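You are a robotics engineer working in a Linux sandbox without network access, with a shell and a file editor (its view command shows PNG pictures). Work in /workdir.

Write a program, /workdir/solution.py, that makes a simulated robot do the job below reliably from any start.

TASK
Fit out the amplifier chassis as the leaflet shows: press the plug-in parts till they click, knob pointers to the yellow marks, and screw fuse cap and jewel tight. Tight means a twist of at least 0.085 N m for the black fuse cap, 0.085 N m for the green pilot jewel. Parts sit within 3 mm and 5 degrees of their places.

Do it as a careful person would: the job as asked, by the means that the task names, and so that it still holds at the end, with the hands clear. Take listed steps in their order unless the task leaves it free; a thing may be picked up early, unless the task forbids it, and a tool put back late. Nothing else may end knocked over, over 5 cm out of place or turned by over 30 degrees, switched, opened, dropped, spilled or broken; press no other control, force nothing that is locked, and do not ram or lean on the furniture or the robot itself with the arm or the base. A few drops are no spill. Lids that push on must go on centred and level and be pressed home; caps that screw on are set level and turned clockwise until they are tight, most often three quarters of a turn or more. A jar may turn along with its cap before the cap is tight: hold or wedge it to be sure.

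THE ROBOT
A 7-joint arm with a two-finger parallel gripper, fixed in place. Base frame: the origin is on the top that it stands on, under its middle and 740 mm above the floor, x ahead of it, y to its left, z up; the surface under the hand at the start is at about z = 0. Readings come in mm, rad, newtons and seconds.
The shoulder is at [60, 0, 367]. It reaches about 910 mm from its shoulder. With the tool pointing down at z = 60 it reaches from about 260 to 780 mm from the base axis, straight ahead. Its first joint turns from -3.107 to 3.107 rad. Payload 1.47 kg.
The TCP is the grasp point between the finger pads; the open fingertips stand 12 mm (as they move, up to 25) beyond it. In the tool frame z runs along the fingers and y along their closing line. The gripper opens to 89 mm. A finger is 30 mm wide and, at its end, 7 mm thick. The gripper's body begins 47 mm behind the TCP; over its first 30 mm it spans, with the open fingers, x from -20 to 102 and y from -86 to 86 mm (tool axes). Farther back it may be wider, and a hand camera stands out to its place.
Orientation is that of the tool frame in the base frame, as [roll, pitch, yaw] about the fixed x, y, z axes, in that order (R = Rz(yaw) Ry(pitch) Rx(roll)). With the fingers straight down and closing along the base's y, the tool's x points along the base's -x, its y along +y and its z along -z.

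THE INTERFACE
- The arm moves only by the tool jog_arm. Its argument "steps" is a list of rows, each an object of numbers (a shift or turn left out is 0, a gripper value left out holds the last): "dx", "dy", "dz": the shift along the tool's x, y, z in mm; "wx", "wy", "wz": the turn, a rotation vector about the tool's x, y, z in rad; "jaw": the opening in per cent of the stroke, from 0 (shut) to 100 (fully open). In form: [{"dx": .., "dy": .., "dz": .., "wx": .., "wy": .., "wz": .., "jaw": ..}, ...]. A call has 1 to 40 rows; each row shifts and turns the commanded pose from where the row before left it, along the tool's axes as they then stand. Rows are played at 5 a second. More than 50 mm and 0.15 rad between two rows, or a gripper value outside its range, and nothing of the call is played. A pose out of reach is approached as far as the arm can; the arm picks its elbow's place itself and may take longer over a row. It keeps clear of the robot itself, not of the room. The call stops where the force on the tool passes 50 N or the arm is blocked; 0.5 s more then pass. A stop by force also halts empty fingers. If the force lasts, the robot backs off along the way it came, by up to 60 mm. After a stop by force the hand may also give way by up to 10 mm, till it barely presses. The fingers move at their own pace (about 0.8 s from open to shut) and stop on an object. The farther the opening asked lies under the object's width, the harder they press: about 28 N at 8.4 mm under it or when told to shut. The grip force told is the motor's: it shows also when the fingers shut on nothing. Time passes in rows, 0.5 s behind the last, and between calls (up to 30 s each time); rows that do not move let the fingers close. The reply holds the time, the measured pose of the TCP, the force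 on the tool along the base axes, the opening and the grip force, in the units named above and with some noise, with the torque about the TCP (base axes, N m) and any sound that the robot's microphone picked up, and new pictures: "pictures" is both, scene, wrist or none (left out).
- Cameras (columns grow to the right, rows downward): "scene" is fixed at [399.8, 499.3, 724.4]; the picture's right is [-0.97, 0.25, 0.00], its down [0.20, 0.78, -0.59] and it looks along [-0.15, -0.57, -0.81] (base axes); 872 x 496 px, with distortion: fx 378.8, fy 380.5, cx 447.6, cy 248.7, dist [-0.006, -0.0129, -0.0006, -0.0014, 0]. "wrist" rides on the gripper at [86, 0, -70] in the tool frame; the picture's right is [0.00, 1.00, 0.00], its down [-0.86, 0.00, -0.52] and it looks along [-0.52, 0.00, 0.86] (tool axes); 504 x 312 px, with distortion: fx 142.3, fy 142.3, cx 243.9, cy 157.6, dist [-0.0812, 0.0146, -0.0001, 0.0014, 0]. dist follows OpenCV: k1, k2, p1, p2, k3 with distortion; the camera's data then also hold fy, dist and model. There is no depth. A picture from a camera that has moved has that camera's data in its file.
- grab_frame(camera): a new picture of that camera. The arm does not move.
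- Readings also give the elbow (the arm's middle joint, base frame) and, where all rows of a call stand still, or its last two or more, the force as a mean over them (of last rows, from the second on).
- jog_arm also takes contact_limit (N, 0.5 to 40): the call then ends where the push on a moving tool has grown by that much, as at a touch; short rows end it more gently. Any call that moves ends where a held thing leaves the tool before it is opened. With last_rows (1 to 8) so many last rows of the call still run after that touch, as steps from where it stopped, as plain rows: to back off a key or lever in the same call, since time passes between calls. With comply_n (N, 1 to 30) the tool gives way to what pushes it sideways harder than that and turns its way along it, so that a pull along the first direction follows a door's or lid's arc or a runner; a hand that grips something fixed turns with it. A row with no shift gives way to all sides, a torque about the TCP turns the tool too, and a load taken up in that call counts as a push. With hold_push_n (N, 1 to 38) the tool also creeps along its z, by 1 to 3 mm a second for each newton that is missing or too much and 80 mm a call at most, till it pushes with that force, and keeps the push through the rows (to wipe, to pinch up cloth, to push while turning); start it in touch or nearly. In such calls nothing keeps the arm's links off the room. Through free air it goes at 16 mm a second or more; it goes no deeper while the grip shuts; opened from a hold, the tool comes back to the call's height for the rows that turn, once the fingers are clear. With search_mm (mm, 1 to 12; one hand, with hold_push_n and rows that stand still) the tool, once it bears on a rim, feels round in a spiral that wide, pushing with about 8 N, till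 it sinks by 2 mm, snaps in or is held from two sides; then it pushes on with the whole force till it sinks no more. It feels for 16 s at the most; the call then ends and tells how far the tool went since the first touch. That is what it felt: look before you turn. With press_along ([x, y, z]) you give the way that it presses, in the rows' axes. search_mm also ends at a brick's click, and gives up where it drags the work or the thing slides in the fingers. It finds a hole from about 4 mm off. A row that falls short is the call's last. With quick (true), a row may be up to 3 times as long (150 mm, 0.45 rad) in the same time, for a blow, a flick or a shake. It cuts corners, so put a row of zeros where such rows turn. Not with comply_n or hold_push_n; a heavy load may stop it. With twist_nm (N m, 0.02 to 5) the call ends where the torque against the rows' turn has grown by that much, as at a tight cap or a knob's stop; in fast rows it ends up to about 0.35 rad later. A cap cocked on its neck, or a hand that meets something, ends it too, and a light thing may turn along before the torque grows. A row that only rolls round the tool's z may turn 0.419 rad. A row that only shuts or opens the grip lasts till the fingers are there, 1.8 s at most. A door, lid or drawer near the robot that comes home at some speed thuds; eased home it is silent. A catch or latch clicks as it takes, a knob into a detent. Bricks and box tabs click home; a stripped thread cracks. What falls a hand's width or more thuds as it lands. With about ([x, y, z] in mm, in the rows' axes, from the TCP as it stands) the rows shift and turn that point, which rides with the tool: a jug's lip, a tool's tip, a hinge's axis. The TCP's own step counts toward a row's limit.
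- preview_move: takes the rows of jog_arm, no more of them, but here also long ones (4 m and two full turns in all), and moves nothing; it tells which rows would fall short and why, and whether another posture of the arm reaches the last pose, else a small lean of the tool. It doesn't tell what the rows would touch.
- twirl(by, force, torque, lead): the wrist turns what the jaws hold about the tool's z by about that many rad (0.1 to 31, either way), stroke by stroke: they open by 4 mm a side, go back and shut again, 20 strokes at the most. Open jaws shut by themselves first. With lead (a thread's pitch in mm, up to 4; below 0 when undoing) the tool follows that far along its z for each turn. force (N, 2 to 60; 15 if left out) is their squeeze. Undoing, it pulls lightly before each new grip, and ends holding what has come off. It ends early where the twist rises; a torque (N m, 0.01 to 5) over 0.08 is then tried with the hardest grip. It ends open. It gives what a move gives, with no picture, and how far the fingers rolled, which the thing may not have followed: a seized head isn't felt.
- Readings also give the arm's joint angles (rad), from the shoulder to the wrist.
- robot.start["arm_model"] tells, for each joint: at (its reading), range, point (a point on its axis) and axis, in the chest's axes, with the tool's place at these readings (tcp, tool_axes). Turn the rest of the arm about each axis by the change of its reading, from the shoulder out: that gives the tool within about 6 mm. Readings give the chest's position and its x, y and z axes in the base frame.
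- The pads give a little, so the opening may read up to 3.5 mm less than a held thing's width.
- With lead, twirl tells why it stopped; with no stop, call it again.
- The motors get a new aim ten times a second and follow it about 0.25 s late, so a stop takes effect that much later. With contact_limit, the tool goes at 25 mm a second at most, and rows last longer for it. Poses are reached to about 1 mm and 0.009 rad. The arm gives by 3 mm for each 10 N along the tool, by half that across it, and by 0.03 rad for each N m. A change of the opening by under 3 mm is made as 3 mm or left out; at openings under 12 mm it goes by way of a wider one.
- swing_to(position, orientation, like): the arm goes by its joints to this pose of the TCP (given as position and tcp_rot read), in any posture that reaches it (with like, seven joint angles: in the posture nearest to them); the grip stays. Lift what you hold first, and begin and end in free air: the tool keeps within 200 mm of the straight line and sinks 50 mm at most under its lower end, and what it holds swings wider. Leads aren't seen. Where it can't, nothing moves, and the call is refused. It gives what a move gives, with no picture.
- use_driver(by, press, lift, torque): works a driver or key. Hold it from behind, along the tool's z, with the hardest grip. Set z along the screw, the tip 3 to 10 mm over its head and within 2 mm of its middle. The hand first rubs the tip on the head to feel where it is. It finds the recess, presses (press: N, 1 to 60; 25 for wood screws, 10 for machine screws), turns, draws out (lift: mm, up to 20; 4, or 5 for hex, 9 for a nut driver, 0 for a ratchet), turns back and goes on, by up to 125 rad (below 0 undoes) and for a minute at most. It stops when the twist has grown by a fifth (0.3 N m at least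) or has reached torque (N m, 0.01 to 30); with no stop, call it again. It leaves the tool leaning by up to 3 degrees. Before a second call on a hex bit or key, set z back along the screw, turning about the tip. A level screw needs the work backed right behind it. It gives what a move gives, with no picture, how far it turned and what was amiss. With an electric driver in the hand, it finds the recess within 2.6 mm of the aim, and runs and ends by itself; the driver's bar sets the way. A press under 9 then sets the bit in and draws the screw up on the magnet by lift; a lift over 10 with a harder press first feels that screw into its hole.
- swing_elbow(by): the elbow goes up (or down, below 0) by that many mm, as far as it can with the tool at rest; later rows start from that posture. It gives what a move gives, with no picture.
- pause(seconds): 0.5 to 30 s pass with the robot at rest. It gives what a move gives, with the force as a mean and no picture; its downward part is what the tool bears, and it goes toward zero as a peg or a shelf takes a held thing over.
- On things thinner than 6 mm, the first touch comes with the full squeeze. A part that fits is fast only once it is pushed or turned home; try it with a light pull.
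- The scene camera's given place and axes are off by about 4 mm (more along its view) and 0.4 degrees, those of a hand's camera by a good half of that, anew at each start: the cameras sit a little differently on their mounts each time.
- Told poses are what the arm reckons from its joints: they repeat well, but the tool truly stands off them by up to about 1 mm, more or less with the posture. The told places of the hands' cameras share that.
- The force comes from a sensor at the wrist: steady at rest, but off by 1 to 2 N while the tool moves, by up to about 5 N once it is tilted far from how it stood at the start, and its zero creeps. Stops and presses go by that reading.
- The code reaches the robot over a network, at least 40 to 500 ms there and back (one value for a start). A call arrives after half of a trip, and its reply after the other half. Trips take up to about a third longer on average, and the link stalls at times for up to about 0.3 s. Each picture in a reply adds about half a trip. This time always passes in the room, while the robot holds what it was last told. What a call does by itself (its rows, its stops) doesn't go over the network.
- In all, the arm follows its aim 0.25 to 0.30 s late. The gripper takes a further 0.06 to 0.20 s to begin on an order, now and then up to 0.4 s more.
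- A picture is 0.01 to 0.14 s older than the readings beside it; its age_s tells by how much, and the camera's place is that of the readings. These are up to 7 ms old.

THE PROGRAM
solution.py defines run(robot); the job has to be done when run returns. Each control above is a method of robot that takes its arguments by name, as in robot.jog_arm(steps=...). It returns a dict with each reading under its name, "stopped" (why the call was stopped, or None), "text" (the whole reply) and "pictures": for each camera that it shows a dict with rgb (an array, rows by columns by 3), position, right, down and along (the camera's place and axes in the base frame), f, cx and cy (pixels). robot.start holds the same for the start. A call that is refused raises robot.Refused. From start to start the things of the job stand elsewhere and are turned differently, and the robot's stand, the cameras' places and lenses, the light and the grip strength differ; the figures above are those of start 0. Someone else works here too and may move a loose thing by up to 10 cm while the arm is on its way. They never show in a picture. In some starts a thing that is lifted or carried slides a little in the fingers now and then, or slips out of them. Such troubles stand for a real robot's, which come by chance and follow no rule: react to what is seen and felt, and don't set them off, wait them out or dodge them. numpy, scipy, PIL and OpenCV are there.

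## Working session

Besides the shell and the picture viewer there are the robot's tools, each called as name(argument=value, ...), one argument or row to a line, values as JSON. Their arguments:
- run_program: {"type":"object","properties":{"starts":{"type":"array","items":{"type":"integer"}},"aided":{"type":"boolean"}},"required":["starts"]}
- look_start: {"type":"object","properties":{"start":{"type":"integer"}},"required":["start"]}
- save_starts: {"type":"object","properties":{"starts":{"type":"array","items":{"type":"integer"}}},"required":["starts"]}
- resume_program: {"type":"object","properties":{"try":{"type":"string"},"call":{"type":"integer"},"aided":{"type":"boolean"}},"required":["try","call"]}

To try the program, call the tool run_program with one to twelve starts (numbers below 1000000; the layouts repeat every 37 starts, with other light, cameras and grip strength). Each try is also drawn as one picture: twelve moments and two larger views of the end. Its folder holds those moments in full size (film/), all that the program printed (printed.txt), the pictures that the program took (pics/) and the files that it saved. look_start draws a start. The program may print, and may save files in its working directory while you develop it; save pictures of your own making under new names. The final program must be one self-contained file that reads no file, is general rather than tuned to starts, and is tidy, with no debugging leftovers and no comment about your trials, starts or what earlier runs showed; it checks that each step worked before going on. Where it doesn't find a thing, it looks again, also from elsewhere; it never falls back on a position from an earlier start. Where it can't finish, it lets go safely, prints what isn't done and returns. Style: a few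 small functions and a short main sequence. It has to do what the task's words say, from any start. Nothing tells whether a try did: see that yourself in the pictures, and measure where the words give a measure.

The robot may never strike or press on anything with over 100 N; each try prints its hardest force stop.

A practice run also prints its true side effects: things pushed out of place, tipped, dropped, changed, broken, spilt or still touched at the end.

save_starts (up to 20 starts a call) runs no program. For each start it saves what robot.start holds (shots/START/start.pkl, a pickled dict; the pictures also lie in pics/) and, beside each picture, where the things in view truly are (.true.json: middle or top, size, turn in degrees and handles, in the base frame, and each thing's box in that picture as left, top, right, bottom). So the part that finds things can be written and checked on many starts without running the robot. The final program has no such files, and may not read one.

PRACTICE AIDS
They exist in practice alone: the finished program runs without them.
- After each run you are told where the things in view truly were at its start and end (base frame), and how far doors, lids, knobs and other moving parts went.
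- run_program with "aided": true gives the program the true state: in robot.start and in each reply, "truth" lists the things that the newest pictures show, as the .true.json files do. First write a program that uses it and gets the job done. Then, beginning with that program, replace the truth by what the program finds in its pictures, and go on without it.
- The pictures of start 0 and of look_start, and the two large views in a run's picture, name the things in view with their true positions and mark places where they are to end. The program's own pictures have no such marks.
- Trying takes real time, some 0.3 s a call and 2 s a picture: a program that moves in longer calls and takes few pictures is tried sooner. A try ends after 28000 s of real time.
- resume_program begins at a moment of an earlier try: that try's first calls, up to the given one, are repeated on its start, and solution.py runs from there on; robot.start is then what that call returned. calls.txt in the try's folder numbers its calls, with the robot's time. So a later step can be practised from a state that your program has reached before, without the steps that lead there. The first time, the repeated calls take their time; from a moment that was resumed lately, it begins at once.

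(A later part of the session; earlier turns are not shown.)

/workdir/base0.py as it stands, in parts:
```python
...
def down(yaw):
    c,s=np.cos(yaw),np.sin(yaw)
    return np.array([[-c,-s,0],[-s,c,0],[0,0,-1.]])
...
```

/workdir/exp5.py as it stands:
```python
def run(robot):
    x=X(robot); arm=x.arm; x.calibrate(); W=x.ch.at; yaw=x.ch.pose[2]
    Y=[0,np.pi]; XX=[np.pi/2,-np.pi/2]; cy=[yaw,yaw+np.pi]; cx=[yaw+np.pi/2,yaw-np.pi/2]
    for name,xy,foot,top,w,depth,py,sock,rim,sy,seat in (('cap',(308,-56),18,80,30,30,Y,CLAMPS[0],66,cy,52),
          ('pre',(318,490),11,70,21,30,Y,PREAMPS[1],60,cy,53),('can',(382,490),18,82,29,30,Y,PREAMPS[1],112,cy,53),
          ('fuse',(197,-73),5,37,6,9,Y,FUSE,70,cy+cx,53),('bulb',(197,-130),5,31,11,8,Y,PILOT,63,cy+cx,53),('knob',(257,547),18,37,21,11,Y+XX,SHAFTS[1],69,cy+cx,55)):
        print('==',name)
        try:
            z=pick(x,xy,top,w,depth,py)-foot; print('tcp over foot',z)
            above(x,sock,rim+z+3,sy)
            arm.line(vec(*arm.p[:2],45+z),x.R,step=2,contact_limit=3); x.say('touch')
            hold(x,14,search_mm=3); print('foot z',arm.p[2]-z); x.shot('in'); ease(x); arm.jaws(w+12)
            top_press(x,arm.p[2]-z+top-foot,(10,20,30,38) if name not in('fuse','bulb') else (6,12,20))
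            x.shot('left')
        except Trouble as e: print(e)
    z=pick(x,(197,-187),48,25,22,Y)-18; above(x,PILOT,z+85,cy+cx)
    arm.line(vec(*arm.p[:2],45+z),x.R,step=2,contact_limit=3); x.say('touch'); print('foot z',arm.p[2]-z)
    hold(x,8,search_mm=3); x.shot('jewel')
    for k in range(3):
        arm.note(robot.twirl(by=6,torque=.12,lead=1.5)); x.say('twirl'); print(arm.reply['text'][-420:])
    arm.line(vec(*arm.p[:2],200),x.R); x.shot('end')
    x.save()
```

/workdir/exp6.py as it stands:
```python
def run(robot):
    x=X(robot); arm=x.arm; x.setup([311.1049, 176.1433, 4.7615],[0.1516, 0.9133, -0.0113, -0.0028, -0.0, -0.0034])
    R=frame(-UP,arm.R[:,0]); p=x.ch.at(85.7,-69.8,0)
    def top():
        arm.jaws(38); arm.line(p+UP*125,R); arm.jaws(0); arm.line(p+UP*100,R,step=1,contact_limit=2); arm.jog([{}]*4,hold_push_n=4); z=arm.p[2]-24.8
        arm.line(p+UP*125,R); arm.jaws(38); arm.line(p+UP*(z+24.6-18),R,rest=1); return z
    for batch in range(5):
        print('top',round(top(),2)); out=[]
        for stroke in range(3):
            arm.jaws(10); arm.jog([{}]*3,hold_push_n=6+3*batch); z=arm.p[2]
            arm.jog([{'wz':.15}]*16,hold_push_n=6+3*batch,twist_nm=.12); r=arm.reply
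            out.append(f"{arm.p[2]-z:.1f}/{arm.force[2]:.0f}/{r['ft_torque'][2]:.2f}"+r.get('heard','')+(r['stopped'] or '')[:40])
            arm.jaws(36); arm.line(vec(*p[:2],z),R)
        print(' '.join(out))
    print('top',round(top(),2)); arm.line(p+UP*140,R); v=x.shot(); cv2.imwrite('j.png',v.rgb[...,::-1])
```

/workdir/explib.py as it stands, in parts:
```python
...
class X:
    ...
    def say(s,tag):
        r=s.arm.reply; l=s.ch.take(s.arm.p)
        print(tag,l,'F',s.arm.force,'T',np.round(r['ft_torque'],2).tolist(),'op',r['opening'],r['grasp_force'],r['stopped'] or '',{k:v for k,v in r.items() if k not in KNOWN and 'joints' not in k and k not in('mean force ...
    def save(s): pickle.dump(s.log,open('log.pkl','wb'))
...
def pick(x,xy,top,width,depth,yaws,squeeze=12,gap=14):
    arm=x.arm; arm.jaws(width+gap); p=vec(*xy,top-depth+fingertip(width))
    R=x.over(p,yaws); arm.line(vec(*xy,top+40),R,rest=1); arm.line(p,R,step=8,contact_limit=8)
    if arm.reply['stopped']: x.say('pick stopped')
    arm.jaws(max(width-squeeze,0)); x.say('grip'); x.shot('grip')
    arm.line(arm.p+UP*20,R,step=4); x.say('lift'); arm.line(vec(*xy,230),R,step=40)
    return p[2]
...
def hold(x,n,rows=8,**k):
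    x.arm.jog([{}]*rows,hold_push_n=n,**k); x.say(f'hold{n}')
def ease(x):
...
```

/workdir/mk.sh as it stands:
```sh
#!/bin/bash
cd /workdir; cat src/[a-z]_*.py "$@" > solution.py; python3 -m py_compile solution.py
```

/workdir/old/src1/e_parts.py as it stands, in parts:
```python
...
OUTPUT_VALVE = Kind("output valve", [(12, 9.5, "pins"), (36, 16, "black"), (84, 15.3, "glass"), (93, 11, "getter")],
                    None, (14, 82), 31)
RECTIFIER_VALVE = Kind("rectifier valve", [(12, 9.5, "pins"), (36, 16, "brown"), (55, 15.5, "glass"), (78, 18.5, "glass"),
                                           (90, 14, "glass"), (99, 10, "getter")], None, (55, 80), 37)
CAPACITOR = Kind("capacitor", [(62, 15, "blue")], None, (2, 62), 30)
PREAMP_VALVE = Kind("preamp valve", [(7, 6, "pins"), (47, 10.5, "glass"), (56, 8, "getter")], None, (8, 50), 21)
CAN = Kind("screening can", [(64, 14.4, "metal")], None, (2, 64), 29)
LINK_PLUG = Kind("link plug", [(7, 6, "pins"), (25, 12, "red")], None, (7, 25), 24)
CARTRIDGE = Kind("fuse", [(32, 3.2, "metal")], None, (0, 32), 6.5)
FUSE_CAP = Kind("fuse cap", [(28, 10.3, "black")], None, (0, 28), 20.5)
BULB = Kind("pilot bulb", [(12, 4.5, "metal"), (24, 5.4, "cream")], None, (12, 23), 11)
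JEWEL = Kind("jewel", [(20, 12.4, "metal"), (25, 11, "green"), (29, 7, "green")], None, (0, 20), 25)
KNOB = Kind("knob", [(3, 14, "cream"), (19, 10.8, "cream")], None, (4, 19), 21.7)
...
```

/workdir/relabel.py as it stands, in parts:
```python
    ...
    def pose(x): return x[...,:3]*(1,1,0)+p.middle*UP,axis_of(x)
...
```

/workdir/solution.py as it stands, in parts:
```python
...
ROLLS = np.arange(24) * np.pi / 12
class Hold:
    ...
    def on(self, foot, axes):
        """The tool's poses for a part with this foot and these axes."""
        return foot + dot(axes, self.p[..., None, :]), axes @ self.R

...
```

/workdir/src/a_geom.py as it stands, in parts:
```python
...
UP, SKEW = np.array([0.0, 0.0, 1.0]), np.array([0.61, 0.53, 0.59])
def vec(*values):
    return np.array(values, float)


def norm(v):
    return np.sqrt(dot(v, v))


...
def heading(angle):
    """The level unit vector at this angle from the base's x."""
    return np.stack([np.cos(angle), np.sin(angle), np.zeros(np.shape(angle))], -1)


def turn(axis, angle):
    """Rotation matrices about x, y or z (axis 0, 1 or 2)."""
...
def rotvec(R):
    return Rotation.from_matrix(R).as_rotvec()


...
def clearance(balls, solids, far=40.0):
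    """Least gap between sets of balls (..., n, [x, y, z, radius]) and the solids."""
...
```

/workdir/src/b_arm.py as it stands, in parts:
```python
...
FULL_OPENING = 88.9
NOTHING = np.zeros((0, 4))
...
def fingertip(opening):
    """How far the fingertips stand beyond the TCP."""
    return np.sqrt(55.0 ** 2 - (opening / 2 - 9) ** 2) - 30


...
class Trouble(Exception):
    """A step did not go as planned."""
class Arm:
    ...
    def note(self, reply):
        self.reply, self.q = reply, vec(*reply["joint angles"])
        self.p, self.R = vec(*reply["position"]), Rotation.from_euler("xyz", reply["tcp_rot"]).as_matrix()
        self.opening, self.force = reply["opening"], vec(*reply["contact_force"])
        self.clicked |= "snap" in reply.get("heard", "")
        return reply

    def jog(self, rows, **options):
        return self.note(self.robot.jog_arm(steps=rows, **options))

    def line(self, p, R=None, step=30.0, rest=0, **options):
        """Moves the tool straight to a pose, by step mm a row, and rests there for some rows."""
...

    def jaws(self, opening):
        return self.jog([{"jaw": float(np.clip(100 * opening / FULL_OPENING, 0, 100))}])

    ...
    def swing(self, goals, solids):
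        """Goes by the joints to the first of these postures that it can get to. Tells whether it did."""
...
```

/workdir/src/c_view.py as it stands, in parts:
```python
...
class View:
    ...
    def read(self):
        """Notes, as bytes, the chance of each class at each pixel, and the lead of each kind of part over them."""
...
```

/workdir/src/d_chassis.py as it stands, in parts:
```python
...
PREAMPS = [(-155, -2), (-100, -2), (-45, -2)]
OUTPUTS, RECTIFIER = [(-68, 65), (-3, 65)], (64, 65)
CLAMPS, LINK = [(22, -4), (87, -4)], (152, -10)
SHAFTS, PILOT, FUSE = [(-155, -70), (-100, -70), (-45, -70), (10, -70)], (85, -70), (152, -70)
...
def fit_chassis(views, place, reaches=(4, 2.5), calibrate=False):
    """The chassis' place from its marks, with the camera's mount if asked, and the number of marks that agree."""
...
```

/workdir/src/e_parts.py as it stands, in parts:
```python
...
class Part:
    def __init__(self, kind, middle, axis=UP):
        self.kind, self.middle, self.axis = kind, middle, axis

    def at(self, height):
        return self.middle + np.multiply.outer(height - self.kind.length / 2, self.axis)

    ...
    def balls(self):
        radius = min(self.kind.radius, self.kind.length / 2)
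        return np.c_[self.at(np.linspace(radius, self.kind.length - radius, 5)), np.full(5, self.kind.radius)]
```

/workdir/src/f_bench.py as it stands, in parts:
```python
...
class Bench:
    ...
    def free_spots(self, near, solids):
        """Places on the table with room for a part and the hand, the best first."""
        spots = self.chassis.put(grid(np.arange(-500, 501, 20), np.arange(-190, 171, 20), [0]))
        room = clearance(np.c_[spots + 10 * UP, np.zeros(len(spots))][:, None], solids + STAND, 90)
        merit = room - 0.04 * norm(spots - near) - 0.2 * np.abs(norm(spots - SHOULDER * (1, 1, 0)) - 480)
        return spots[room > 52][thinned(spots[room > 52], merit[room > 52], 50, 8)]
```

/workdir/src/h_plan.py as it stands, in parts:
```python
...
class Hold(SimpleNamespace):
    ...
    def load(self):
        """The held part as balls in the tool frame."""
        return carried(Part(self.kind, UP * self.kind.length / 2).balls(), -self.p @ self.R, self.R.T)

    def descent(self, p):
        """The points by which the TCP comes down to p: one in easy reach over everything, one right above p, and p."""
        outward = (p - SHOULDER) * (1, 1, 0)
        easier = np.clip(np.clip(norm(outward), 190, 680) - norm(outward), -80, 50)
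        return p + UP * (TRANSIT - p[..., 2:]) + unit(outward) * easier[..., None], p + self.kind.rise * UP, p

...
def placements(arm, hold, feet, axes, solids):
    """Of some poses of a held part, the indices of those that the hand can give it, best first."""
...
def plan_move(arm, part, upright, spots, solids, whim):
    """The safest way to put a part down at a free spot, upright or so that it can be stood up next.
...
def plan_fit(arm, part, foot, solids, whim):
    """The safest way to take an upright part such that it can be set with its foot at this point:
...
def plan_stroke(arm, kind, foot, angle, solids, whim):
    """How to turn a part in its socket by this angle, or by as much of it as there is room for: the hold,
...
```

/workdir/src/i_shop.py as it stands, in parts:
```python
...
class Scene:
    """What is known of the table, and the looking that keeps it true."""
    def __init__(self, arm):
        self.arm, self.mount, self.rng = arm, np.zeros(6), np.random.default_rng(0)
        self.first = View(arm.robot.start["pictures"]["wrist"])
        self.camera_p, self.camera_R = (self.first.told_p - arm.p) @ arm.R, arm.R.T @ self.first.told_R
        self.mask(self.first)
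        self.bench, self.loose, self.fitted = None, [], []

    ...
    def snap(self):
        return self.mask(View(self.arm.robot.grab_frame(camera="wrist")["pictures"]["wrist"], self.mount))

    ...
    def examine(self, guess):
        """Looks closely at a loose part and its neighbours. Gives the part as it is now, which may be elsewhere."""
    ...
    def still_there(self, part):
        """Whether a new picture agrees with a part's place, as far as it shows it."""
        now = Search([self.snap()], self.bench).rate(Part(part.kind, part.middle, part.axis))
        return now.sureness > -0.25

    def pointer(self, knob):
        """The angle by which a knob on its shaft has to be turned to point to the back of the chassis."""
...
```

```bash
cd /workdir; df -h . | tail -1; du -sh runs data; ls runs/025_start68 runs/026_start47; python3 - <<'E'
s=open('/workdir/src/b_arm.py').read()
s=s.replace('''    def jaws(self, opening):''','''    def go(self, p, R=None, step=30.0):
        """Moves the tool straight to a pose in free air and checks that it got there."""
        self.line(p, R, step, rest=1)
        if self.reply["stopped"] or norm(self.p - p) > 4:
            raise Trouble(f"the arm fell short: {self.reply['stopped']}")

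    def lower(self, by):
        """Moves the tool straight down, or up if by is negative, from where it was told to be."""
        return self.jog([dict(zip(("dx", "dy", "dz"), (-by * UP @ self.R).tolist())), {}, {}])

    def push(self, force, rows=({},) * 6, **options):
        """Pushes straight down with this force through the rows."""
        return self.jog(list(rows), hold_push_n=force, press_along=(-UP @ self.R).round(4).tolist(), **options)

    def ease(self):
        """Takes the push off."""
        if self.force[2] > 2:
            self.lower(-0.3 * self.force[2])

    def jaws(self, opening):''')
open('/workdir/src/b_arm.py','w').write(s)
E
cat > src/j_job.py <<'E'

# ---------------------------------------------------------------- the work

TIGHT, ATTEMPTS = 0.085, 10


class Seat:
    """Where a part belongs: its socket, the height of its foot when it is home, and that under which it has entered."""

    def __init__(self, kind, socket, home, entered):
        self.kind, self.socket, self.home, self.entered, self.part = kind, socket, home, entered, None


LEAFLET = [(OUTPUT_VALVE, OUTPUTS, 53.5, 61), (RECTIFIER_VALVE, [RECTIFIER], 53.5, 61), (CAPACITOR, CLAMPS, 51.6, 62),
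           (PREAMP_VALVE, PREAMPS, 52.4, 57), (CAN, PREAMPS, 51.1, 57), (LINK_PLUG, [LINK], 52.5, 57),
           (CARTRIDGE, [FUSE], 51.5, 62), (FUSE_CAP, [FUSE], 60.0, 67), (BULB, [PILOT], 52.1, 59),
           (JEWEL, [PILOT], 56.8, 61.5), (KNOB, SHAFTS, 54.1, 63)]


class Job:
    def __init__(self, robot):
        self.arm = Arm(robot)
        self.scene = Scene(self.arm)
        self.seats = [Seat(kind, socket, *heights) for kind, sockets, *heights in LEAFLET for socket in sockets]
        self.failures, self.taken, self.way_out = 0, None, None

    def whim(self):
        """A chance amount that makes the plans differ after failures."""
        return self.scene.rng.uniform(0, 0.7 * self.failures)

    def survey(self):
        self.scene.survey([seat.kind for seat in self.seats if not seat.part])

    def foot(self, seat):
        return self.scene.bench.chassis.at(*seat.socket, seat.home)

    # ---- taking and putting down

    def come_over(self, hold, p, R, q=None):
        """Brings the hand right above a pose."""
        solids = self.scene.solids()
        q = hold.reach(self.arm, p, R, solids)[0] if q is None else q
        if q is None or not self.arm.swing([q], solids + [AIRSPACE]):
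            raise Trouble("there is no free way for the arm")
        self.way_out = hold, p, R
        self.arm.go(hold.descent(p)[1], R)

    def come_away(self):
        """Lifts the hand straight up, and back to where it came from."""
        hold, p, _ = self.way_out
        top, above, _ = hold.descent(p)
        if self.arm.p[2] < above[2] - 3:
            self.arm.go(vec(*self.arm.p[:2], above[2]), step=6)
        self.arm.go(top)
        self.way_out = None

    def touch_down(self, p, R):
        """Lowers the hand gently until it touches. Gives how far over p that was."""
        self.arm.line(p - 4 * UP, R, step=1.5, contact_limit=2.5)
        return self.arm.p[2] - p[2]

    def take(self, part, hold, p, R):
        arm = self.arm
        arm.jaws(hold.opening)
        self.come_over(hold, p, R)
        if not self.scene.still_there(part):
            raise Trouble(f"the {part.kind.name} has moved")
        arm.line(p + 18 * UP, R, step=5, rest=1, contact_limit=5)
        if not arm.reply["stopped"]:
            arm.line(p, R, step=2, contact_limit=5)
        if arm.p[2] > p[2] + 2.5:
            raise Trouble(f"the fingers met something at the {part.kind.name}")
        arm.jaws(0)
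        if not max(hold.width - 9, 2.5) < arm.opening < hold.width + 4:
            raise Trouble(f"the fingers didn't get the {part.kind.name}")
        self.scene.loose.remove(part)
        self.taken, arm.load = (part, hold, p, R), hold.load()
        self.come_away()

    def let_go(self):
        self.arm.ease()
        self.taken, self.arm.load = None, NOTHING
        self.arm.jaws(self.way_out[0].opening)

    def put(self, part, hold, p, R, anyhow=False):
        """Puts the held part down, where it will rest as given."""
        self.come_over(hold, p, R)
        if self.touch_down(p, R) > 14 and not anyhow:
            raise Trouble("something is in the way on the table")
        self.let_go()
        self.scene.loose.append(part)
        self.come_away()

    def move(self, part):
        """Puts a part down in the open, upright if that is safe. Tells whether there was a way."""
        solids = self.scene.solids(part)
        spots = self.scene.bench.free_spots(part.middle, solids)
        spots = sorted(spots, key=lambda spot: self.whim())
        plan = plan_move(self.arm, part, True, spots, solids, self.whim)
        if plan[0] > 4:
            detour = plan_move(self.arm, part, False, spots, solids, self.whim)
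            plan = detour if detour[0] + 1 < plan[0] else plan
        if plan[0] == np.inf:
            return None
        _, hold, take, put, goal = plan
        self.take(part, hold, *take)
        self.put(goal, hold, *put)
        return goal

    def fetch(self, seat):
        """Takes a part for the seat from above, standing one up first if need be."""
        scene = self.scene
        if not any(part.kind is seat.kind for part in scene.loose):
            self.survey()
        choice = [part for part in scene.loose if part.kind is seat.kind]
        if not choice:
            raise Trouble(f"no {seat.kind.name} is to be seen")
        part = max(choice, key=lambda part: min(part.sureness, 0.3) * 4 + part.axis[2] + 2 * self.whim())
        for _ in range(5):
            part = scene.examine(part)
            if part.axis[2] > 0.97 and (plan := plan_fit(self.arm, part, self.foot(seat), scene.solids(part), self.whim)):
                return self.take(part, plan[0], *plan[1])
            part = self.move(part) or self.make_room(part)
        raise Trouble(f"the {seat.kind.name} won't stand up")

    def make_room(self, part):
        """Moves the nearest neighbour of a part that can't be taken."""
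        gaps = [(clearance(other.balls(), part.solids(), 99), other) for other in self.scene.loose if other is not part]
        for gap, other in sorted(gaps, key=lambda pair: pair[0]):
            if gap < 70 and self.move(self.scene.examine(other)):
                return min(self.scene.loose, key=lambda known: norm(known.middle - part.middle) + 99 * (known.kind is not part.kind))
        raise Trouble(f"the hand can't get at the {part.kind.name}")

    # ---- at the sockets

    def come_to_socket(self, seat, hold, p, R, q=None):
        """Brings the hand above a pose at a socket. Gives by how much a picture from there shifts the socket."""
        self.come_over(hold, p, R, q)
        chassis, marks = fit_chassis([self.scene.snap()], self.scene.bench.chassis)
        shift = chassis.at(*seat.socket, seat.home) - self.foot(seat)
        shift *= marks > 4 and norm(shift) < 4
        self.arm.go(hold.descent(p + shift)[1], R)
        return shift

    def insert(self, seat):
        """Sets the held part into its socket and lets go."""
        arm, hold, axes = self.arm, self.taken[1], turn(2, ROLLS)
        ways = placements(arm, hold, self.foot(seat), axes, self.scene.solids())
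        if not ways:
            raise Trouble("the hand can't get at the socket")
        p, R = hold.on(self.foot(seat), axes[min(ways[:4], key=lambda i: self.whim())])
        p, arm.clicked = p + self.come_to_socket(seat, hold, p, R), False
        for reach in (3, 5):
            self.touch_down(p, R)
            arm.push(12, search_mm=reach)
            if arm.clicked or arm.p[2] - p[2] < seat.entered - seat.home:
                break
            arm.go(vec(*p[:2], arm.p[2] + 5), R)
        else:
            raise Trouble(f"the {seat.kind.name} doesn't enter its socket")
        self.let_go()
        seat.part = Part(seat.kind, self.foot(seat) + UP * seat.kind.length / 2)
        self.scene.fitted.append(seat.part)
        self.come_away()

    def unseat(self, seat, why):
        """Gives a part up as loose again."""
        self.scene.fitted.remove(seat.part)
        self.scene.loose.append(seat.part)
        seat.part = None
        raise Trouble(f"the {seat.kind.name} {why}")

    def feel_top(self, seat):
        """Sets the shut fingertips on a part in its socket. Gives the height of the TCP at which it is home."""
        hold, q, p, R, _ = plan_stroke(self.arm, seat.kind, self.foot(seat), 0, self.scene.solids(seat.part), self.whim)
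        slant = seat.kind.corners[-2, 1] * np.abs(R[2, 0] / R[2, 2])
        p = self.foot(seat) + UP * (seat.kind.length + slant) - fingertip(0) * R[:, 2]
        self.arm.jaws(0)
        self.come_over(hold, p, R, q)
        if not -3 < self.touch_down(p, R) < seat.entered - seat.home + 1:
            self.unseat(seat, "is not in its socket")
        return p[2]

    def press(self, seat):
        """Presses a part home, no harder than it takes to click."""
        arm, home = self.arm, self.feel_top(seat)
        for force in (10, 20, 29, 38):
            if not (arm.clicked or seat.kind in (CAPACITOR, CARTRIDGE) and force > 20 and arm.p[2] < home + 1):
                arm.push(force)
        while not arm.clicked and 30 < arm.force[2] < 47 and not arm.reply["stopped"]:
            arm.lower(1)
        proud = arm.p[2] - home
        self.come_away()
        if proud > 1.5 or not (arm.clicked or seat.kind in (CAPACITOR, CARTRIDGE)):
            raise Trouble(f"the {seat.kind.name} doesn't click home")

    def strokes(self, seat, angle):
        """Turns a part in its socket stroke after stroke. Yields each time the angle and the twist at the end."""
        arm = self.arm
        hold, q, p, R, angle = plan_stroke(arm, seat.kind, self.foot(seat), angle, self.scene.solids(seat.part), self.whim)
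        arm.jaws(hold.opening)
        shift = self.come_to_socket(seat, hold, p, R, q)
        p, centre = p + shift, self.foot(seat) + shift
        arm.line(p, R, step=4, contact_limit=5)
        count = int(np.ceil(abs(angle) / 0.14))
        rows = [dict(zip(("wx", "wy", "wz"), (UP @ R * angle / count).tolist()))] * count
        while True:
            if norm(arm.p - p) > 3:
                raise Trouble(f"the fingers met something at the {seat.kind.name}")
            idle = arm.twist(centre)
            arm.jaws(0)
            if abs(arm.opening - hold.width) > 4:
                self.unseat(seat, "is not in its socket")
            arm.push(5, rows, about=((vec(*centre[:2], arm.p[2]) - arm.p) @ arm.R).tolist(), twist_nm=TIGHT + 0.035)
            turned, twist = rotvec(arm.R @ R.T)[2], arm.twist(centre) - idle
            self.let_go()
            yield turned, twist
            arm.line(p, R, rest=1)

    def screw(self, seat):
        """Screws a cap on until it resists with more than the twist asked for, and checks that it is down."""
        total = 0
        for turned, twist in self.strokes(seat, -2.0):
            total -= turned
            if twist > TIGHT + 0.015:
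                break
            if total > 12 * np.pi:
                self.unseat(seat, "doesn't take the thread")
        self.come_away()
        proud = self.arm.p[2] * 0 - self.feel_top(seat) + self.arm.p[2]
        self.come_away()
        if proud > 1.8:
            raise Trouble(f"the {seat.kind.name} jams")

    def align(self, seat):
        """Turns a knob until its pointer is at the mark."""
        for _ in range(8):
            self.arm.jaws(FULL_OPENING)
            angle = self.scene.pointer(seat.part)
            if abs(angle) < np.radians(2):
                return
            next(self.strokes(seat, angle))
            self.come_away()
        raise Trouble("the knob doesn't follow")

    # ---- the steps

    def recover(self):
        """After trouble: gets the hand clear and empty, putting a held part back where it was."""
        arm = self.arm
        arm.ease()
        if self.taken and arm.jog([{}] * 3)["opening"] < 2.5:
            part = self.taken[0]
            self.scene.loose.append(Part(part.kind, arm.p * (1, 1, 0) + UP * part.kind.radius, heading(0)))
            self.taken, arm.load = None, NOTHING
        if self.way_out:
            if not self.taken and arm.opening > 2.5:
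                self.let_go()
            self.come_away()
        if self.taken:
            self.put(*self.taken, anyhow=True)

    def fit(self, seat):
        """One step of the leaflet, tried again after trouble. Tells whether it is done."""
        for self.failures in range(ATTEMPTS):
            try:
                self.recover()
                if not self.scene.bench or self.failures % 4 == 3:
                    self.survey()
                if not seat.part:
                    self.fetch(seat)
                    self.insert(seat)
                if seat.kind is KNOB:
                    self.align(seat)
                (self.screw if seat.kind in (FUSE_CAP, JEWEL) else self.press)(seat)
                return True
            except Trouble as trouble:
                print(f"Trouble with the {seat.kind.name}: {trouble}.")
        return False


def run(robot):
    job = Job(robot)
    left = list(itertools.dropwhile(job.fit, job.seats))
    try:
        job.recover()
    except Trouble as trouble:
        print(f"The hand could not be cleared: {trouble}.")
    print("Not done: " + ", ".join(seat.kind.name for seat in left) if left else "The chassis is fitted out.")
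E
python3 - <<'E'
s=open('/workdir/src/b_arm.py').read()
s=s.replace('''    def jaws(self, opening):''','''    def twist(self, centre):
        """The torque on the tool about the upright through centre."""
        return self.reply["ft_torque"][2] + np.cross(self.p - centre, self.force)[2] / 1000

    def jaws(self, opening):''')
open('/workdir/src/b_arm.py','w').write(s)
s=open('/workdir/src/e_parts.py').read()
s=s.replace("self.kind, self.middle, self.axis = kind, middle, axis","self.kind, self.middle, self.axis, self.sureness = kind, middle, axis, 1.0")
open('/workdir/src/e_parts.py','w').write(s)
E
cat > spy.py <<'E'

import pickle as _pickle, time as _time, sys as _sys
np.set_printoptions(precision=1,suppress=True,linewidth=170)
_LOG=[]; _OUT=open('trace.txt','w',buffering=1)
def _say(*a): print(f'[{len(_LOG)-1} {_time.process_time():.0f}]',*a,file=_OUT)
def _slim(r):
    r=dict(r)
    if r.get('pictures'): r['pictures']={k:dict(v,rgb=cv2.imencode('.png',v['rgb'])[1]) for k,v in r['pictures'].items() if k=='wrist'}
    return r
class _Spy:
    def __init__(s,robot): s._r=robot; s.start=robot.start; s.Refused=robot.Refused; _LOG.append(('start',{},_slim(robot.start)))
    def __getattr__(s,name):
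        def call(**a):
            try: r=getattr(s._r,name)(**a)
            except s.Refused as e: _LOG.append((name,a,{'refused':str(e)})); _say('   REFUSED',name,str(e)[:150]); raise
            _LOG.append((name,a,_slim(r)))
            if name=='grab_frame' and _JOB: _LOG[-1][2].update(mount=_JOB[0].scene.mount,load=_JOB[0].arm.load,why=_sys._getframe(2).f_code.co_name)
            if r.get('stopped') or r.get('heard') or 'hold_push_n' in a:
                _say('   ',name,{k:v for k,v in a.items() if k in('contact_limit','hold_push_n','search_mm','twist_nm')},np.array(r['position']),'F',np.array(r['contact_force']),'Tz',r['ft_torque'][2],'op',r['opening'],r.get('heard',''),(r.get('stopped') or '').replace('; the commanded pose is now the measured one','').replace('stopped in ','')[:90],r.get('the tool went since the first touch',''))
            return r
        return call
_JOB=[]
def _d(x):
    if isinstance(x,Part): return f'<{x.kind.name} {x.middle} {np.round(x.axis,2).tolist()} s{x.sureness:.2f} v{getattr(x,"vote",0):.1f}>'
    if isinstance(x,Seat): return f'[{x.kind.name} {x.socket}]'
    if isinstance(x,Hold): return f'(lean {np.degrees(np.arctan2(x.R[2,0],-x.R[2,2])):.0f} w{x.width:.1f} o{x.opening:.0f} s{getattr(x,"shift","end")} h{getattr(x,"height",0):.0f} r{x.risk:.1f})'
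    if isinstance(x,np.ndarray) and x.shape==(3,3): return f'tilt{np.degrees(np.arccos(-x[2,2])):.0f}'
    if isinstance(x,float): return f'{x:.3f}'
    return str(x)
def _trace(cls,*names):
    for name in names:
        def wrapper(self,*a,_f=getattr(cls,name),_n=name,**k):
            if _n in('take','put','fit','insert','press','screw','align','make_room'): _say(_n,*map(_d,a))
            try: r=_f(self,*a,**k)
            except Trouble as e:
                if not hasattr(e,'said'): e.said=1; _say('!!',_n,e)
                raise
            if _n=='survey': _say('survey',self.bench.chassis.pose.round(3).tolist(),np.round(self.bench.scores,2).tolist(),*('\n      '+_d(p) for p in self.loose))
            elif _n in('examine','pointer','come_to_socket','touch_down','feel_top'): _say('  ',_n,'->',_d(r))
            if _n in('survey','examine'): _LOG[-1][2].setdefault('belief',[]).append(([(p.kind.name,p.middle,p.axis,p.sureness) for p in self.loose],[(p.kind.name,p.middle,p.axis) for p in self.fitted],self.bench.chassis.pose))
            return r
        setattr(cls,name,wrapper)
_trace(Job,'take','put','fit','insert','press','screw','align','make_room','come_to_socket','touch_down','feel_top','fetch','recover')
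_trace(Scene,'survey','examine','pointer')
_init=Job.__init__
def _new(self,robot): _init(self,robot); _JOB.append(self)
Job.__init__=_new
_run=run
def run(robot):
    try: _run(_Spy(robot))
    finally: _say('end'); _pickle.dump(_LOG,open('spy.pkl','wb'))
E
./mk.sh spy.py; tail -2 /tmp/b32.log; pkill -f pl1.py; tail -n +7 /tmp/pl1.log
```

```text
/dev/vda        252G  5.0G   77G   7% /
1.4G	runs
2.1G	data
runs/025_start68:
calls.txt
film.png
log.pkl
printed.txt
solution.py

runs/026_start47:
calls.txt
film
film.png
out.pkl
pics
printed.txt
solution.py
28000 1173 [0.244 0.   ] [0.323 0.   ] [87 65 88 48 60 61 64 84 60 59 84 39 81 52 69 58]
35000 1492 [0.229 0.   ] [0.316 0.   ] [87 65 89 68 63 62 70 85 62 63 87 41 80 46 54 63]
48 44s preamp90:inf/2.8endt0r-90 screen90:inf/1.7endt15r-90 screen90:inf/1.7l105t15r-90 fuse:L-0s7.5 fuse c90:6.2l40t50r0/2.7endt0r-90
49 41s preamp90:inf/2.3l90t0r-85 screen90:inf/1.4l90t0r90 screen90:inf/1.4l90t0r90 knob180:inf/3.1l130t50r114
```

run_program(
  starts=[6],
  aided=true,
)

```text
start 6: the program ran to its end; ended at 907 s after 421 calls; force stops 7, the hardest at 56 N; side effects: none; picture: runs/027_start6/film.png
truly, at the start (base frame, mm): amplifier chassis middle [312.0, 175.0, 51.0], turned -87.0 degrees; blue filter capacitor middle [308.0, -56.0, 49.0], turned -33.0 degrees; blue filter capacitor middle [240.0, -281.0, 31.0], turned 150.0 degrees; white cartridge fuse middle [197.0, -73.0, 21.0], turned -90.0 degrees; black-based output valve middle [382.0, -73.0, 53.0], turned -90.0 degrees; black-based output valve middle [382.0, -130.0, 53.0], turned -90.0 degrees; brown-based rectifier valve middle [320.0, -272.0, 18.0], turned -113.0 degrees; preamp valve middle [449.0, 465.0, 11.0],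 turned 29.0 degrees; screening can middle [476.0, 641.0, 14.0], turned 26.0 degrees; preamp valve middle [318.0, 490.0, 41.0], turned -90.0 degrees; screening can middle [382.0, 490.0, 50.0], turned -90.0 degrees; preamp valve middle [318.0, 433.0, 41.0], turned -90.0 degrees; screening can middle [382.0, 433.0, 50.0], turned -90.0 degrees; cream pointer knob middle [257.0, 547.0, 28.0], turned -55.0 degrees; cream pointer knob middle [215.0, 489.0, 28.0], turned -47.0 degrees; cream pointer knob middle [125.0, 554.0, 10.0], turned -72.0 degrees
truly, at the end (base frame, mm): amplifier chassis middle [312.0, 175.0, 51.0], turned -87.0 degrees; blue filter capacitor middle [308.0, -56.0, 49.0], turned -33.0 degrees; blue filter capacitor middle [240.0, -281.0, 31.0], turned 150.0 degrees; white cartridge fuse middle [197.0, -73.0, 21.0], turned -90.0 degrees; black-based output valve middle [376.0, 181.0, 100.0], turned -9.0 degrees; black-based output valve middle [373.0, 246.0, 100.0], turned -10.0 degrees; brown-based rectifier valve middle [452.0, 54.0, 18.0], turned 6.0 degrees; preamp valve middle [449.0, 465.0, 11.0], turned 29.0 degrees; screening can middle [476.0, 641.0, 14.0], turned 26.0 degrees; preamp valve middle [318.0, 490.0, 41.0], turned -90.0 degrees; screening can middle [382.0, 490.0, 50.0], turned -90.0 degrees; preamp valve middle [318.0, 433.0, 41.0], turned -90.0 degrees; screening can middle [382.0, 433.0, 50.0], turned -90.0 degrees; cream pointer knob middle [257.0, 547.0, 28.0], turned -55.0 degrees; cream pointer knob middle [215.0, 489.0, 28.0], turned -47.0 degrees; cream pointer knob middle [125.0, 554.0, 10.0], turned -72.0 degrees
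Trouble with the output valve: the arm fell short: None.
Trouble with the output valve: the arm fell short: None.
Trouble with the output valve: the arm fell short: None.
Trouble with the rectifier valve: the rectifier valve doesn't click home.
Trouble with the rectifier valve: the rectifier valve doesn't click home.
Trouble with the rectifier valve: the arm fell short: None.
Trouble with the rectifier valve: the arm fell short: None.
Trouble with the rectifier valve: the rectifier valve doesn't click home.
Trouble with the rectifier valve: the rectifier valve doesn't click home.
Trouble with the rectifier valve: the rectifier valve doesn't click home.
Trouble with the rectifier valve: the rectifier valve doesn't click home.
Trouble with the rectifier valve: the arm fell short: stopped in row 2: the force on the tool passed its limit at 50 N (the readings are from after the stop); the commanded pose is now the measured one.
Trouble with the rectifier valve: the rectifier valve is not in its socket.
Not done: rectifier valve, capacitor, capacitor, preamp valve, preamp valve, preamp valve, screening can, screening can, screening can, link plug, fuse, fuse cap, pilot bulb, jewel, knob, knob, knob, knob
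```

```bash
cd /workdir; cut -c1-230 runs/027_start6/trace.txt | head -150
```

```text
[0 0] fit [output valve (-68, 65)]
[50 13] survey [311.154, 176.176, 4.76] [0.9300000071525574, 0.8999999761581421, 0.49000000953674316] 
      <output valve [ 381.7 -128.1   52.5] [0.0, 0.0, 1.0] s0.69 v1.6> 
      <output valve [380.6 -73.1  52.5] [0.0, 0.0, 1.0] s0.56 v1.8> 
      <rectifier valve [ 320.9 -271.    18.6] [1.0, -0.01, 0.07] s0.47 v1.5> 
      <capacitor [308.  -54.9  49. ] [0.0, 0.0, 1.0] s0.67 v2.1> 
      <capacitor [ 239.3 -280.5   31. ] [0.0, 0.0, 1.0] s0.61 v1.6> 
      <preamp valve [450.1 466.6  10.5] [0.87, 0.5, 0.0] s0.53 v1.6> 
      <preamp valve [318.1 433.6  40.5] [0.0, 0.0, 1.0] s0.44 v1.7> 
      <preamp valve [317.4 490.   40.5] [0.0, 0.0, 1.0] s0.32 v1.7> 
      <screening can [474.9 642.6  14.4] [0.42, -0.91, 0.0] s0.59 v1.2> 
      <screening can [381.  489.2  50. ] [0.0, 0.0, 1.0] s0.59 v2.2> 
      <screening can [380. 435.  50.] [0.0, 0.0, 1.0] s0.45 v2.1> 
      <link plug [257.1 -72.4  23.5] [0.0, 0.0, 1.0] s0.49 v1.6> 
      <fuse [197.1 -73.   21. ] [0.0, 0.0, 1.0] s0.32 v0.3> 
      <fuse cap [ 274.1 -142.2   28.3] [0.53, 0.85, 0.0] s0.47 v1.1> 
      <pilot bulb [ 196.8 -129.6   18. ] [0.0, 0.0, 1.0] s0.21 v1.8> 
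      <jewel [ 196.5 -186.6   32.5] [0.0, 0.0, 1.0] s0.40 v1.9> 
      <knob [257.1 547.4  27.5] [0.0, 0.0, 1.0] s0.60 v1.8> 
      <knob [124.2 555.1   9.5] [0.0, 0.0, 1.0] s0.57 v1.6> 
      <knob [214.9 490.   27.5] [0.0, 0.0, 1.0] s0.49 v1.7> 
      <knob [124.8 466.    9.5] [0.0, 0.0, 1.0] s0.52 v1.3>
[57 14]    examine -> <output valve [ 381.8 -129.9   52.5] [0.0, 0.0, 1.0] s0.56 v1.2>
[57 15] take <output valve [ 381.8 -129.9   52.5] [0.0, 0.0, 1.0] s0.56 v1.2> (lean -0 w31.4 o44 s0.0 h55 r0.9) [ 381.8 -129.9   85.6] tilt0
[67 15] insert [output valve (-68, 65)]
[71 16]    come_to_socket -> [ 0.1 -0.3  0. ]
[72 16]     jog_arm {'contact_limit': 2.5} [371.9 246.1 142.8] F [-0.1 -0.2 -0.2] Tz 0.01 op 30.7  row 23: the force on the tool changed by as much as was asked; the commanded pose now lies 
[72 16]    touch_down -> 9.711
[73 16]     jog_arm {'hold_push_n': 12, 'search_mm': 3} [372.2 245.9 136.3] F [0.6 4.7 6. ] Tz -0.08 op 30.7   [0.0, -0.7, -4.0]
[76 16] !! insert the arm fell short: None
[79 16] press [output valve (-68, 65)]
[83 17]     jog_arm {'contact_limit': 2.5} [372.5 247.2 174.8] F [-0.3  0.1  0.7] Tz -0.01 op 0.0  row 28: the force on the tool changed by as much as was asked; the commanded pose now lies 
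[83 17]    touch_down -> 4.041
[83 17]    feel_top -> 170.759
[84 17]     jog_arm {'hold_push_n': 10} [374.8 248.7 174.8] F [-0.7  0.4 10. ] Tz -0.01 op 0.0   
[85 17]     jog_arm {'hold_push_n': 20} [377.9 251.4 173.8] F [ 0.3  0.9 19.1] Tz -0.01 op 0.0   
[86 17]     jog_arm {'hold_push_n': 29} [377.2 250.9 171. ] F [-5.  -2.6 28.7] Tz -0.01 op 0.0 snap  
[87 17] !! press the arm fell short: None
[89 17] press [output valve (-68, 65)]
[93 18]     jog_arm {'contact_limit': 2.5} [373.3 247.7 170.4] F [-0.1  0.2  0.1] Tz -0.01 op 0.0  row 31: the force on the tool changed by as much as was asked; the commanded pose now lies 
[93 18]    touch_down -> -0.359
[93 18]    feel_top -> 170.759
[95 18] fit [output valve (-3, 65)]
[101 18]    examine -> <output valve [382.4 -72.3  52.5] [0.0, 0.0, 1.0] s0.68 v1.4>
[101 20] take <output valve [382.4 -72.3  52.5] [0.0, 0.0, 1.0] s0.68 v1.4> (lean -0 w31.4 o44 s0.0 h55 r0.9) [382.4 -72.3  85.6] tilt0
[110 20] insert [output valve (-3, 65)]
[115 20]    come_to_socket -> [-0.  -0.2  0. ]
[116 20]     jog_arm {'contact_limit': 2.5} [375.4 181.9 142.6] F [-0.4 -0.1 -0.6] Tz 0.0 op 30.7  row 24: the force on the tool changed by as much as was asked; the commanded pose now lies 
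[116 20]    touch_down -> 9.511
[117 20]     jog_arm {'hold_push_n': 12, 'search_mm': 3} [377.5 183.  136.2] F [-2.9  1.2  7.5] Tz 0.09 op 30.4   [1.6, 0.9, -4.4]
[121 20] press [output valve (-3, 65)]
[125 21]     jog_arm {'contact_limit': 2.5} [376.  182.9 174.4] F [0.  0.1 0.2] Tz 0.0 op 0.0  row 28: the force on the tool changed by as much as was asked; the commanded pose now lies 
[125 21]    touch_down -> 3.641
[125 21]    feel_top -> 170.759
[126 21]     jog_arm {'hold_push_n': 10} [377.7 183.4 174.3] F [-0.2  0.4  9.4] Tz 0.01 op 0.0   
[127 21]     jog_arm {'hold_push_n': 20} [379.2 184.5 171. ] F [-3.2 -1.5 21.3] Tz 0.01 op 0.0 snap  
[128 21] !! press the arm fell short: None
[130 21] press [output valve (-3, 65)]
[134 23]     jog_arm {'contact_limit': 2.5} [376.4 182.5 171.1] F [-0.1  0.1 -0.2] Tz 0.01 op 0.0  row 30: the force on the tool changed by as much as was asked; the commanded pose now lies 
[134 23]    touch_down -> 0.341
[134 23]    feel_top -> 170.759
[136 23] fit [rectifier valve (64, 65)]
[142 23]    examine -> <rectifier valve [ 319.8 -271.2   18.6] [1.0, -0.01, 0.07] s0.47 v1.7>
[142 25] take <rectifier valve [ 319.8 -271.2   18.6] [1.0, -0.01, 0.07] s0.47 v1.7> (lean 54 w32.0 o49 s-2.5 h27 r0.8) [ 310.1 -271.1   35.3] tilt32
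[151 25] put <rectifier valve [ 425.  -318.9   49.5] [0.0, 0.0, 1.0] s1.00 v0.0> (lean 54 w32.0 o49 s-2.5 h27 r0.8) [ 416.3 -334.    41. ] tilt54
[154 25]     jog_arm {'contact_limit': 2.5} [ 416.6 -333.5   40.6] F [-0.2  0.1 -1. ] Tz -0.02 op 33.2  row 30: the force on the tool changed by as much as was asked; the commanded pose now lies 
[154 25]    touch_down -> -0.403
[164 25]    examine -> <rectifier valve [ 425.9 -316.    49.5] [0.0, 0.0, 1.0] s0.51 v2.1>
[164 27] take <rectifier valve [ 425.9 -316.    49.5] [0.0, 0.0, 1.0] s0.51 v2.1> (lean -0 w37.3 o49 s0.0 h54 r1.1) [ 425.9 -316.    78.1] tilt0
[173 27] insert [rectifier valve (64, 65)]
[177 27]    come_to_socket -> [-0.  -0.2  0. ]
[178 27]     jog_arm {'contact_limit': 2.5} [379.1 114.6 141.5] F [-0.3  0.  -1. ] Tz -0.01 op 37.5  row 24: the force on the tool changed by as much as was asked; the commanded pose now lies 
[178 27]    touch_down -> 9.853
[179 27]     jog_arm {'hold_push_n': 12, 'search_mm': 3} [379.7 117.1 134.7] F [-2.3  1.9  8. ] Tz 0.08 op 37.5   [0.3, 2.1, -4.5]
[183 27] press [rectifier valve (64, 65)]
[187 29]     jog_arm {'contact_limit': 2.5} [379.3 115.7 180.7] F [ 0.   0.1 -0.1] Tz -0.01 op 0.0  row 28: the force on the tool changed by as much as was asked; the commanded pose now lies 
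[187 29]    touch_down -> 3.941
[187 29]    feel_top -> 176.759
[188 29]     jog_arm {'hold_push_n': 10} [382.  116.9 180.2] F [0.2 0.8 9.8] Tz 0.01 op 0.0   
[189 29]     jog_arm {'hold_push_n': 20} [383.6 117.1 177.3] F [-1.6 -0.8 19.2] Tz 0.01 op 0.0   
[190 29]     jog_arm {'hold_push_n': 29} [385.1 116.9 177.3] F [-3.6 -3.3 28.3] Tz 0.01 op 0.0   
[191 29]     jog_arm {'hold_push_n': 38} [386.2 117.7 177.3] F [-4.1 -3.9 36. ] Tz 0.02 op 0.0   
[197 29]     jog_arm {} [388.  118.5 177.8] F [-1.6 -0.6  2.7] Tz 0.01 op 0.0  row 2: the force on the tool passed its limit at 51 N (the readings are from after the sto 
[199 29] !! press the rectifier valve doesn't click home
[199 29] press [rectifier valve (64, 65)]
[203 30]     jog_arm {'contact_limit': 2.5} [378.6 115.7 177.4] F [-0.2 -0.2  0. ] Tz 0.01 op 0.0  row 30: the force on the tool changed by as much as was asked; the commanded pose now lies 
[203 30]    touch_down -> 0.641
[203 30]    feel_top -> 176.759
[204 30]     jog_arm {'hold_push_n': 10} [380.6 116.4 177.3] F [-1.4 -1.8  9.4] Tz -0.02 op 0.0   
[205 30]     jog_arm {'hold_push_n': 20} [381.7 116.7 177.3] F [-4.4 -3.2 20.3] Tz -0.03 op 0.0   
[206 30]     jog_arm {'hold_push_n': 29} [383.6 117.2 177.4] F [-7.6 -4.3 31.4] Tz -0.08 op 0.0   
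[207 30]     jog_arm {'hold_push_n': 38} [385.9 117.1 177.3] F [-8.4 -4.5 38.9] Tz -0.1 op 0.0   
[210 30]     jog_arm {} [386.8 118.4 178.8] F [-2.2 -0.1  4.2] Tz 0.01 op 0.0  row 3: the force on the tool passed its limit at 56 N (the readings are from after the sto 
[212 30] !! press the rectifier valve doesn't click home
[212 30] press [rectifier valve (64, 65)]
[217 31]     jog_arm {'contact_limit': 2.5} [379.6 114.8 179.1] F [-0.3 -0.1 -0.2] Tz 0.0 op 0.0  row 29: the force on the tool changed by as much as was asked; the commanded pose now lies 
[217 31]    touch_down -> 2.341
[217 31]    feel_top -> 176.759
[218 31]     jog_arm {'hold_push_n': 10} [380.8 115.9 178.5] F [-0.6  0.1  9.3] Tz -0.01 op 0.0   
[219 31]     jog_arm {'hold_push_n': 20} [382.7 116.7 177.7] F [ 0.8  0.1 18.5] Tz -0.06 op 0.0   
[220 31]     jog_arm {'hold_push_n': 29} [382.9 116.9 177.4] F [-1.8 -0.9 29.2] Tz -0.04 op 0.0   
[221 31]     jog_arm {'hold_push_n': 38} [383.  116.8 177.3] F [-4.5 -1.7 40.1] Tz -0.03 op 0.0   
[225 31] !! press the arm fell short: None
[273 52] survey [311.098, 176.203, 4.76] [0.9100000262260437, 0.8999999761581421, 0.3499999940395355] 
      <capacitor [308.3 -54.5  49. ] [0.0, 0.0, 1.0] s0.65 v2.1> 
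      <capacitor [ 240.6 -280.5   31. ] [0.0, 0.0, 1.0] s0.69 v1.5> 
      <preamp valve [449.7 466.8  10.5] [0.87, 0.49, 0.0] s0.61 v1.3> 
      <preamp valve [317.9 433.6  40.5] [0.0, 0.0, 1.0] s0.40 v1.6> 
      <preamp valve [317.6 490.4  40.5] [0.0, 0.0, 1.0] s0.35 v1.7> 
      <screening can [381.6 489.8  50. ] [0.0, 0.0, 1.0] s0.62 v2.2> 
      <screening can [474.7 642.9  14.4] [0.41, -0.91, 0.0] s0.59 v1.1> 
      <screening can [380.4 435.5  50. ] [0.0, 0.0, 1.0] s0.42 v2.2> 
      <link plug [256.6 -72.1  23.5] [0.0, 0.0, 1.0] s0.47 v1.7> 
      <fuse [197.1 -72.5  21. ] [0.0, 0.0, 1.0] s0.21 v0.4> 
      <fuse cap [ 270.6 -140.4   28.3] [0.52, 0.85, 0.0] s0.45 v0.4> 
      <pilot bulb [ 196.4 -129.3   18. ] [0.0, 0.0, 1.0] s0.14 v1.8> 
      <jewel [ 196.1 -186.1   32.5] [0.0, 0.0, 1.0] s0.43 v1.8> 
      <knob [256.9 548.1  27.5] [0.0, 0.0, 1.0] s0.57 v2.0> 
      <knob [214.8 489.8  27.5] [0.0, 0.0, 1.0] s0.56 v1.7> 
      <knob [124.6 555.1   9.5] [0.0, 0.0, 1.0] s0.51 v1.4>
[273 52] press [rectifier valve (64, 65)]
[278 54]     jog_arm {'contact_limit': 2.5} [379.2 115.2 177.4] F [-0.1  0.  -0.2] Tz -0.01 op 0.0  row 30: the force on the tool changed by as much as was asked; the commanded pose now lies 
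[278 54]    touch_down -> 0.641
[278 54]    feel_top -> 176.759
[279 54]     jog_arm {'hold_push_n': 10} [380.1 115.3 177.4] F [-1.2 -0.9  9.7] Tz -0.02 op 0.0   
[280 54]     jog_arm {'hold_push_n': 20} [380.1 115.3 177.2] F [-3.7 -1.7 20. ] Tz 0.0 op 0.0   
[281 54]     jog_arm {'hold_push_n': 29} [380.4 115.2 177.1] F [-6.2 -2.6 30.9] Tz -0.01 op 0.0   
[282 54]     jog_arm {'hold_push_n': 38} [381.3 115.2 177. ] F [-6.2 -3.3 36.1] Tz -0.02 op 0.0   
[288 54] !! press the arm fell short: None
[290 54] press [rectifier valve (64, 65)]
[294 55]     jog_arm {'contact_limit': 2.5} [379.1 116.1 178. ] F [-0.4  0.  -0.1] Tz -0.01 op 0.0  row 30: the force on the tool changed by as much as was asked; the commanded pose now lies 
[294 55]    touch_down -> 1.241
[294 55]    feel_top -> 176.759
[295 55]     jog_arm {'hold_push_n': 10} [379.9 116.3 177.6] F [-0.6  0.6  9.4] Tz -0.01 op 0.0   
[296 55]     jog_arm {'hold_push_n': 20} [379.9 116.2 177.5] F [-3.1 -0.2 19.8] Tz -0.01 op 0.0   
[297 55]     jog_arm {'hold_push_n': 29} [380.4 116.1 177.4] F [-5.  -0.6 28.1] Tz 0.02 op 0.0   
[298 55]     jog_arm {'hold_push_n': 38} [380.3 115.9 177.6] F [-6.1 -1.6 38.3] Tz 0.05 op 0.0   
[302 55]     jog_arm {} [382.  115.6 177.9] F [-0.7 -0.2  3.1] Tz 0.01 op 0.0  row 3: the force on the tool passed its limit at 51 N (the readings are from after the sto 
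[304 55] !! press the rectifier valve doesn't click home
[304 55] press [rectifier valve (64, 65)]
[308 56]     jog_arm {'contact_limit': 2.5} [379.1 115.4 177.5] F [ 0.  -0.2  0.2] Tz 0.01 op 0.0  row 30: the force on the tool changed by as much as was asked; the commanded pose now lies 
[308 56]    touch_down -> 0.741
[308 56]    feel_top -> 176.759
[309 56]     jog_arm {'hold_push_n': 10} [380.  115.9 177.4] F [-0.3  0.3  9.4] Tz -0.03 op 0.0   
[310 56]     jog_arm {'hold_push_n': 20} [380.6 115.7 177. ] F [-2.8 -0.5 20.1] Tz -0.02 op 0.0   
[311 56]     jog_arm {'hold_push_n': 29} [380.8 115.4 176.9] F [-4.8 -1.  28. ] Tz 0.0 op 0.0   
[312 56]     jog_arm {'hold_push_n': 38} [380.9 115.2 176.8] F [-5.7 -2.  38.1] Tz -0.01 op 0.0   
[316 56]     jog_arm {} [381.9 114.8 177.8] F [-0.8 -0.6  3.9] Tz -0.01 op 0.0  row 3: the force on the tool passed its limit at 50 N (the readings are from after the sto 
[318 56] !! press the rectifier valve doesn't click home
[318 56] press [rectifier valve (64, 65)]
```

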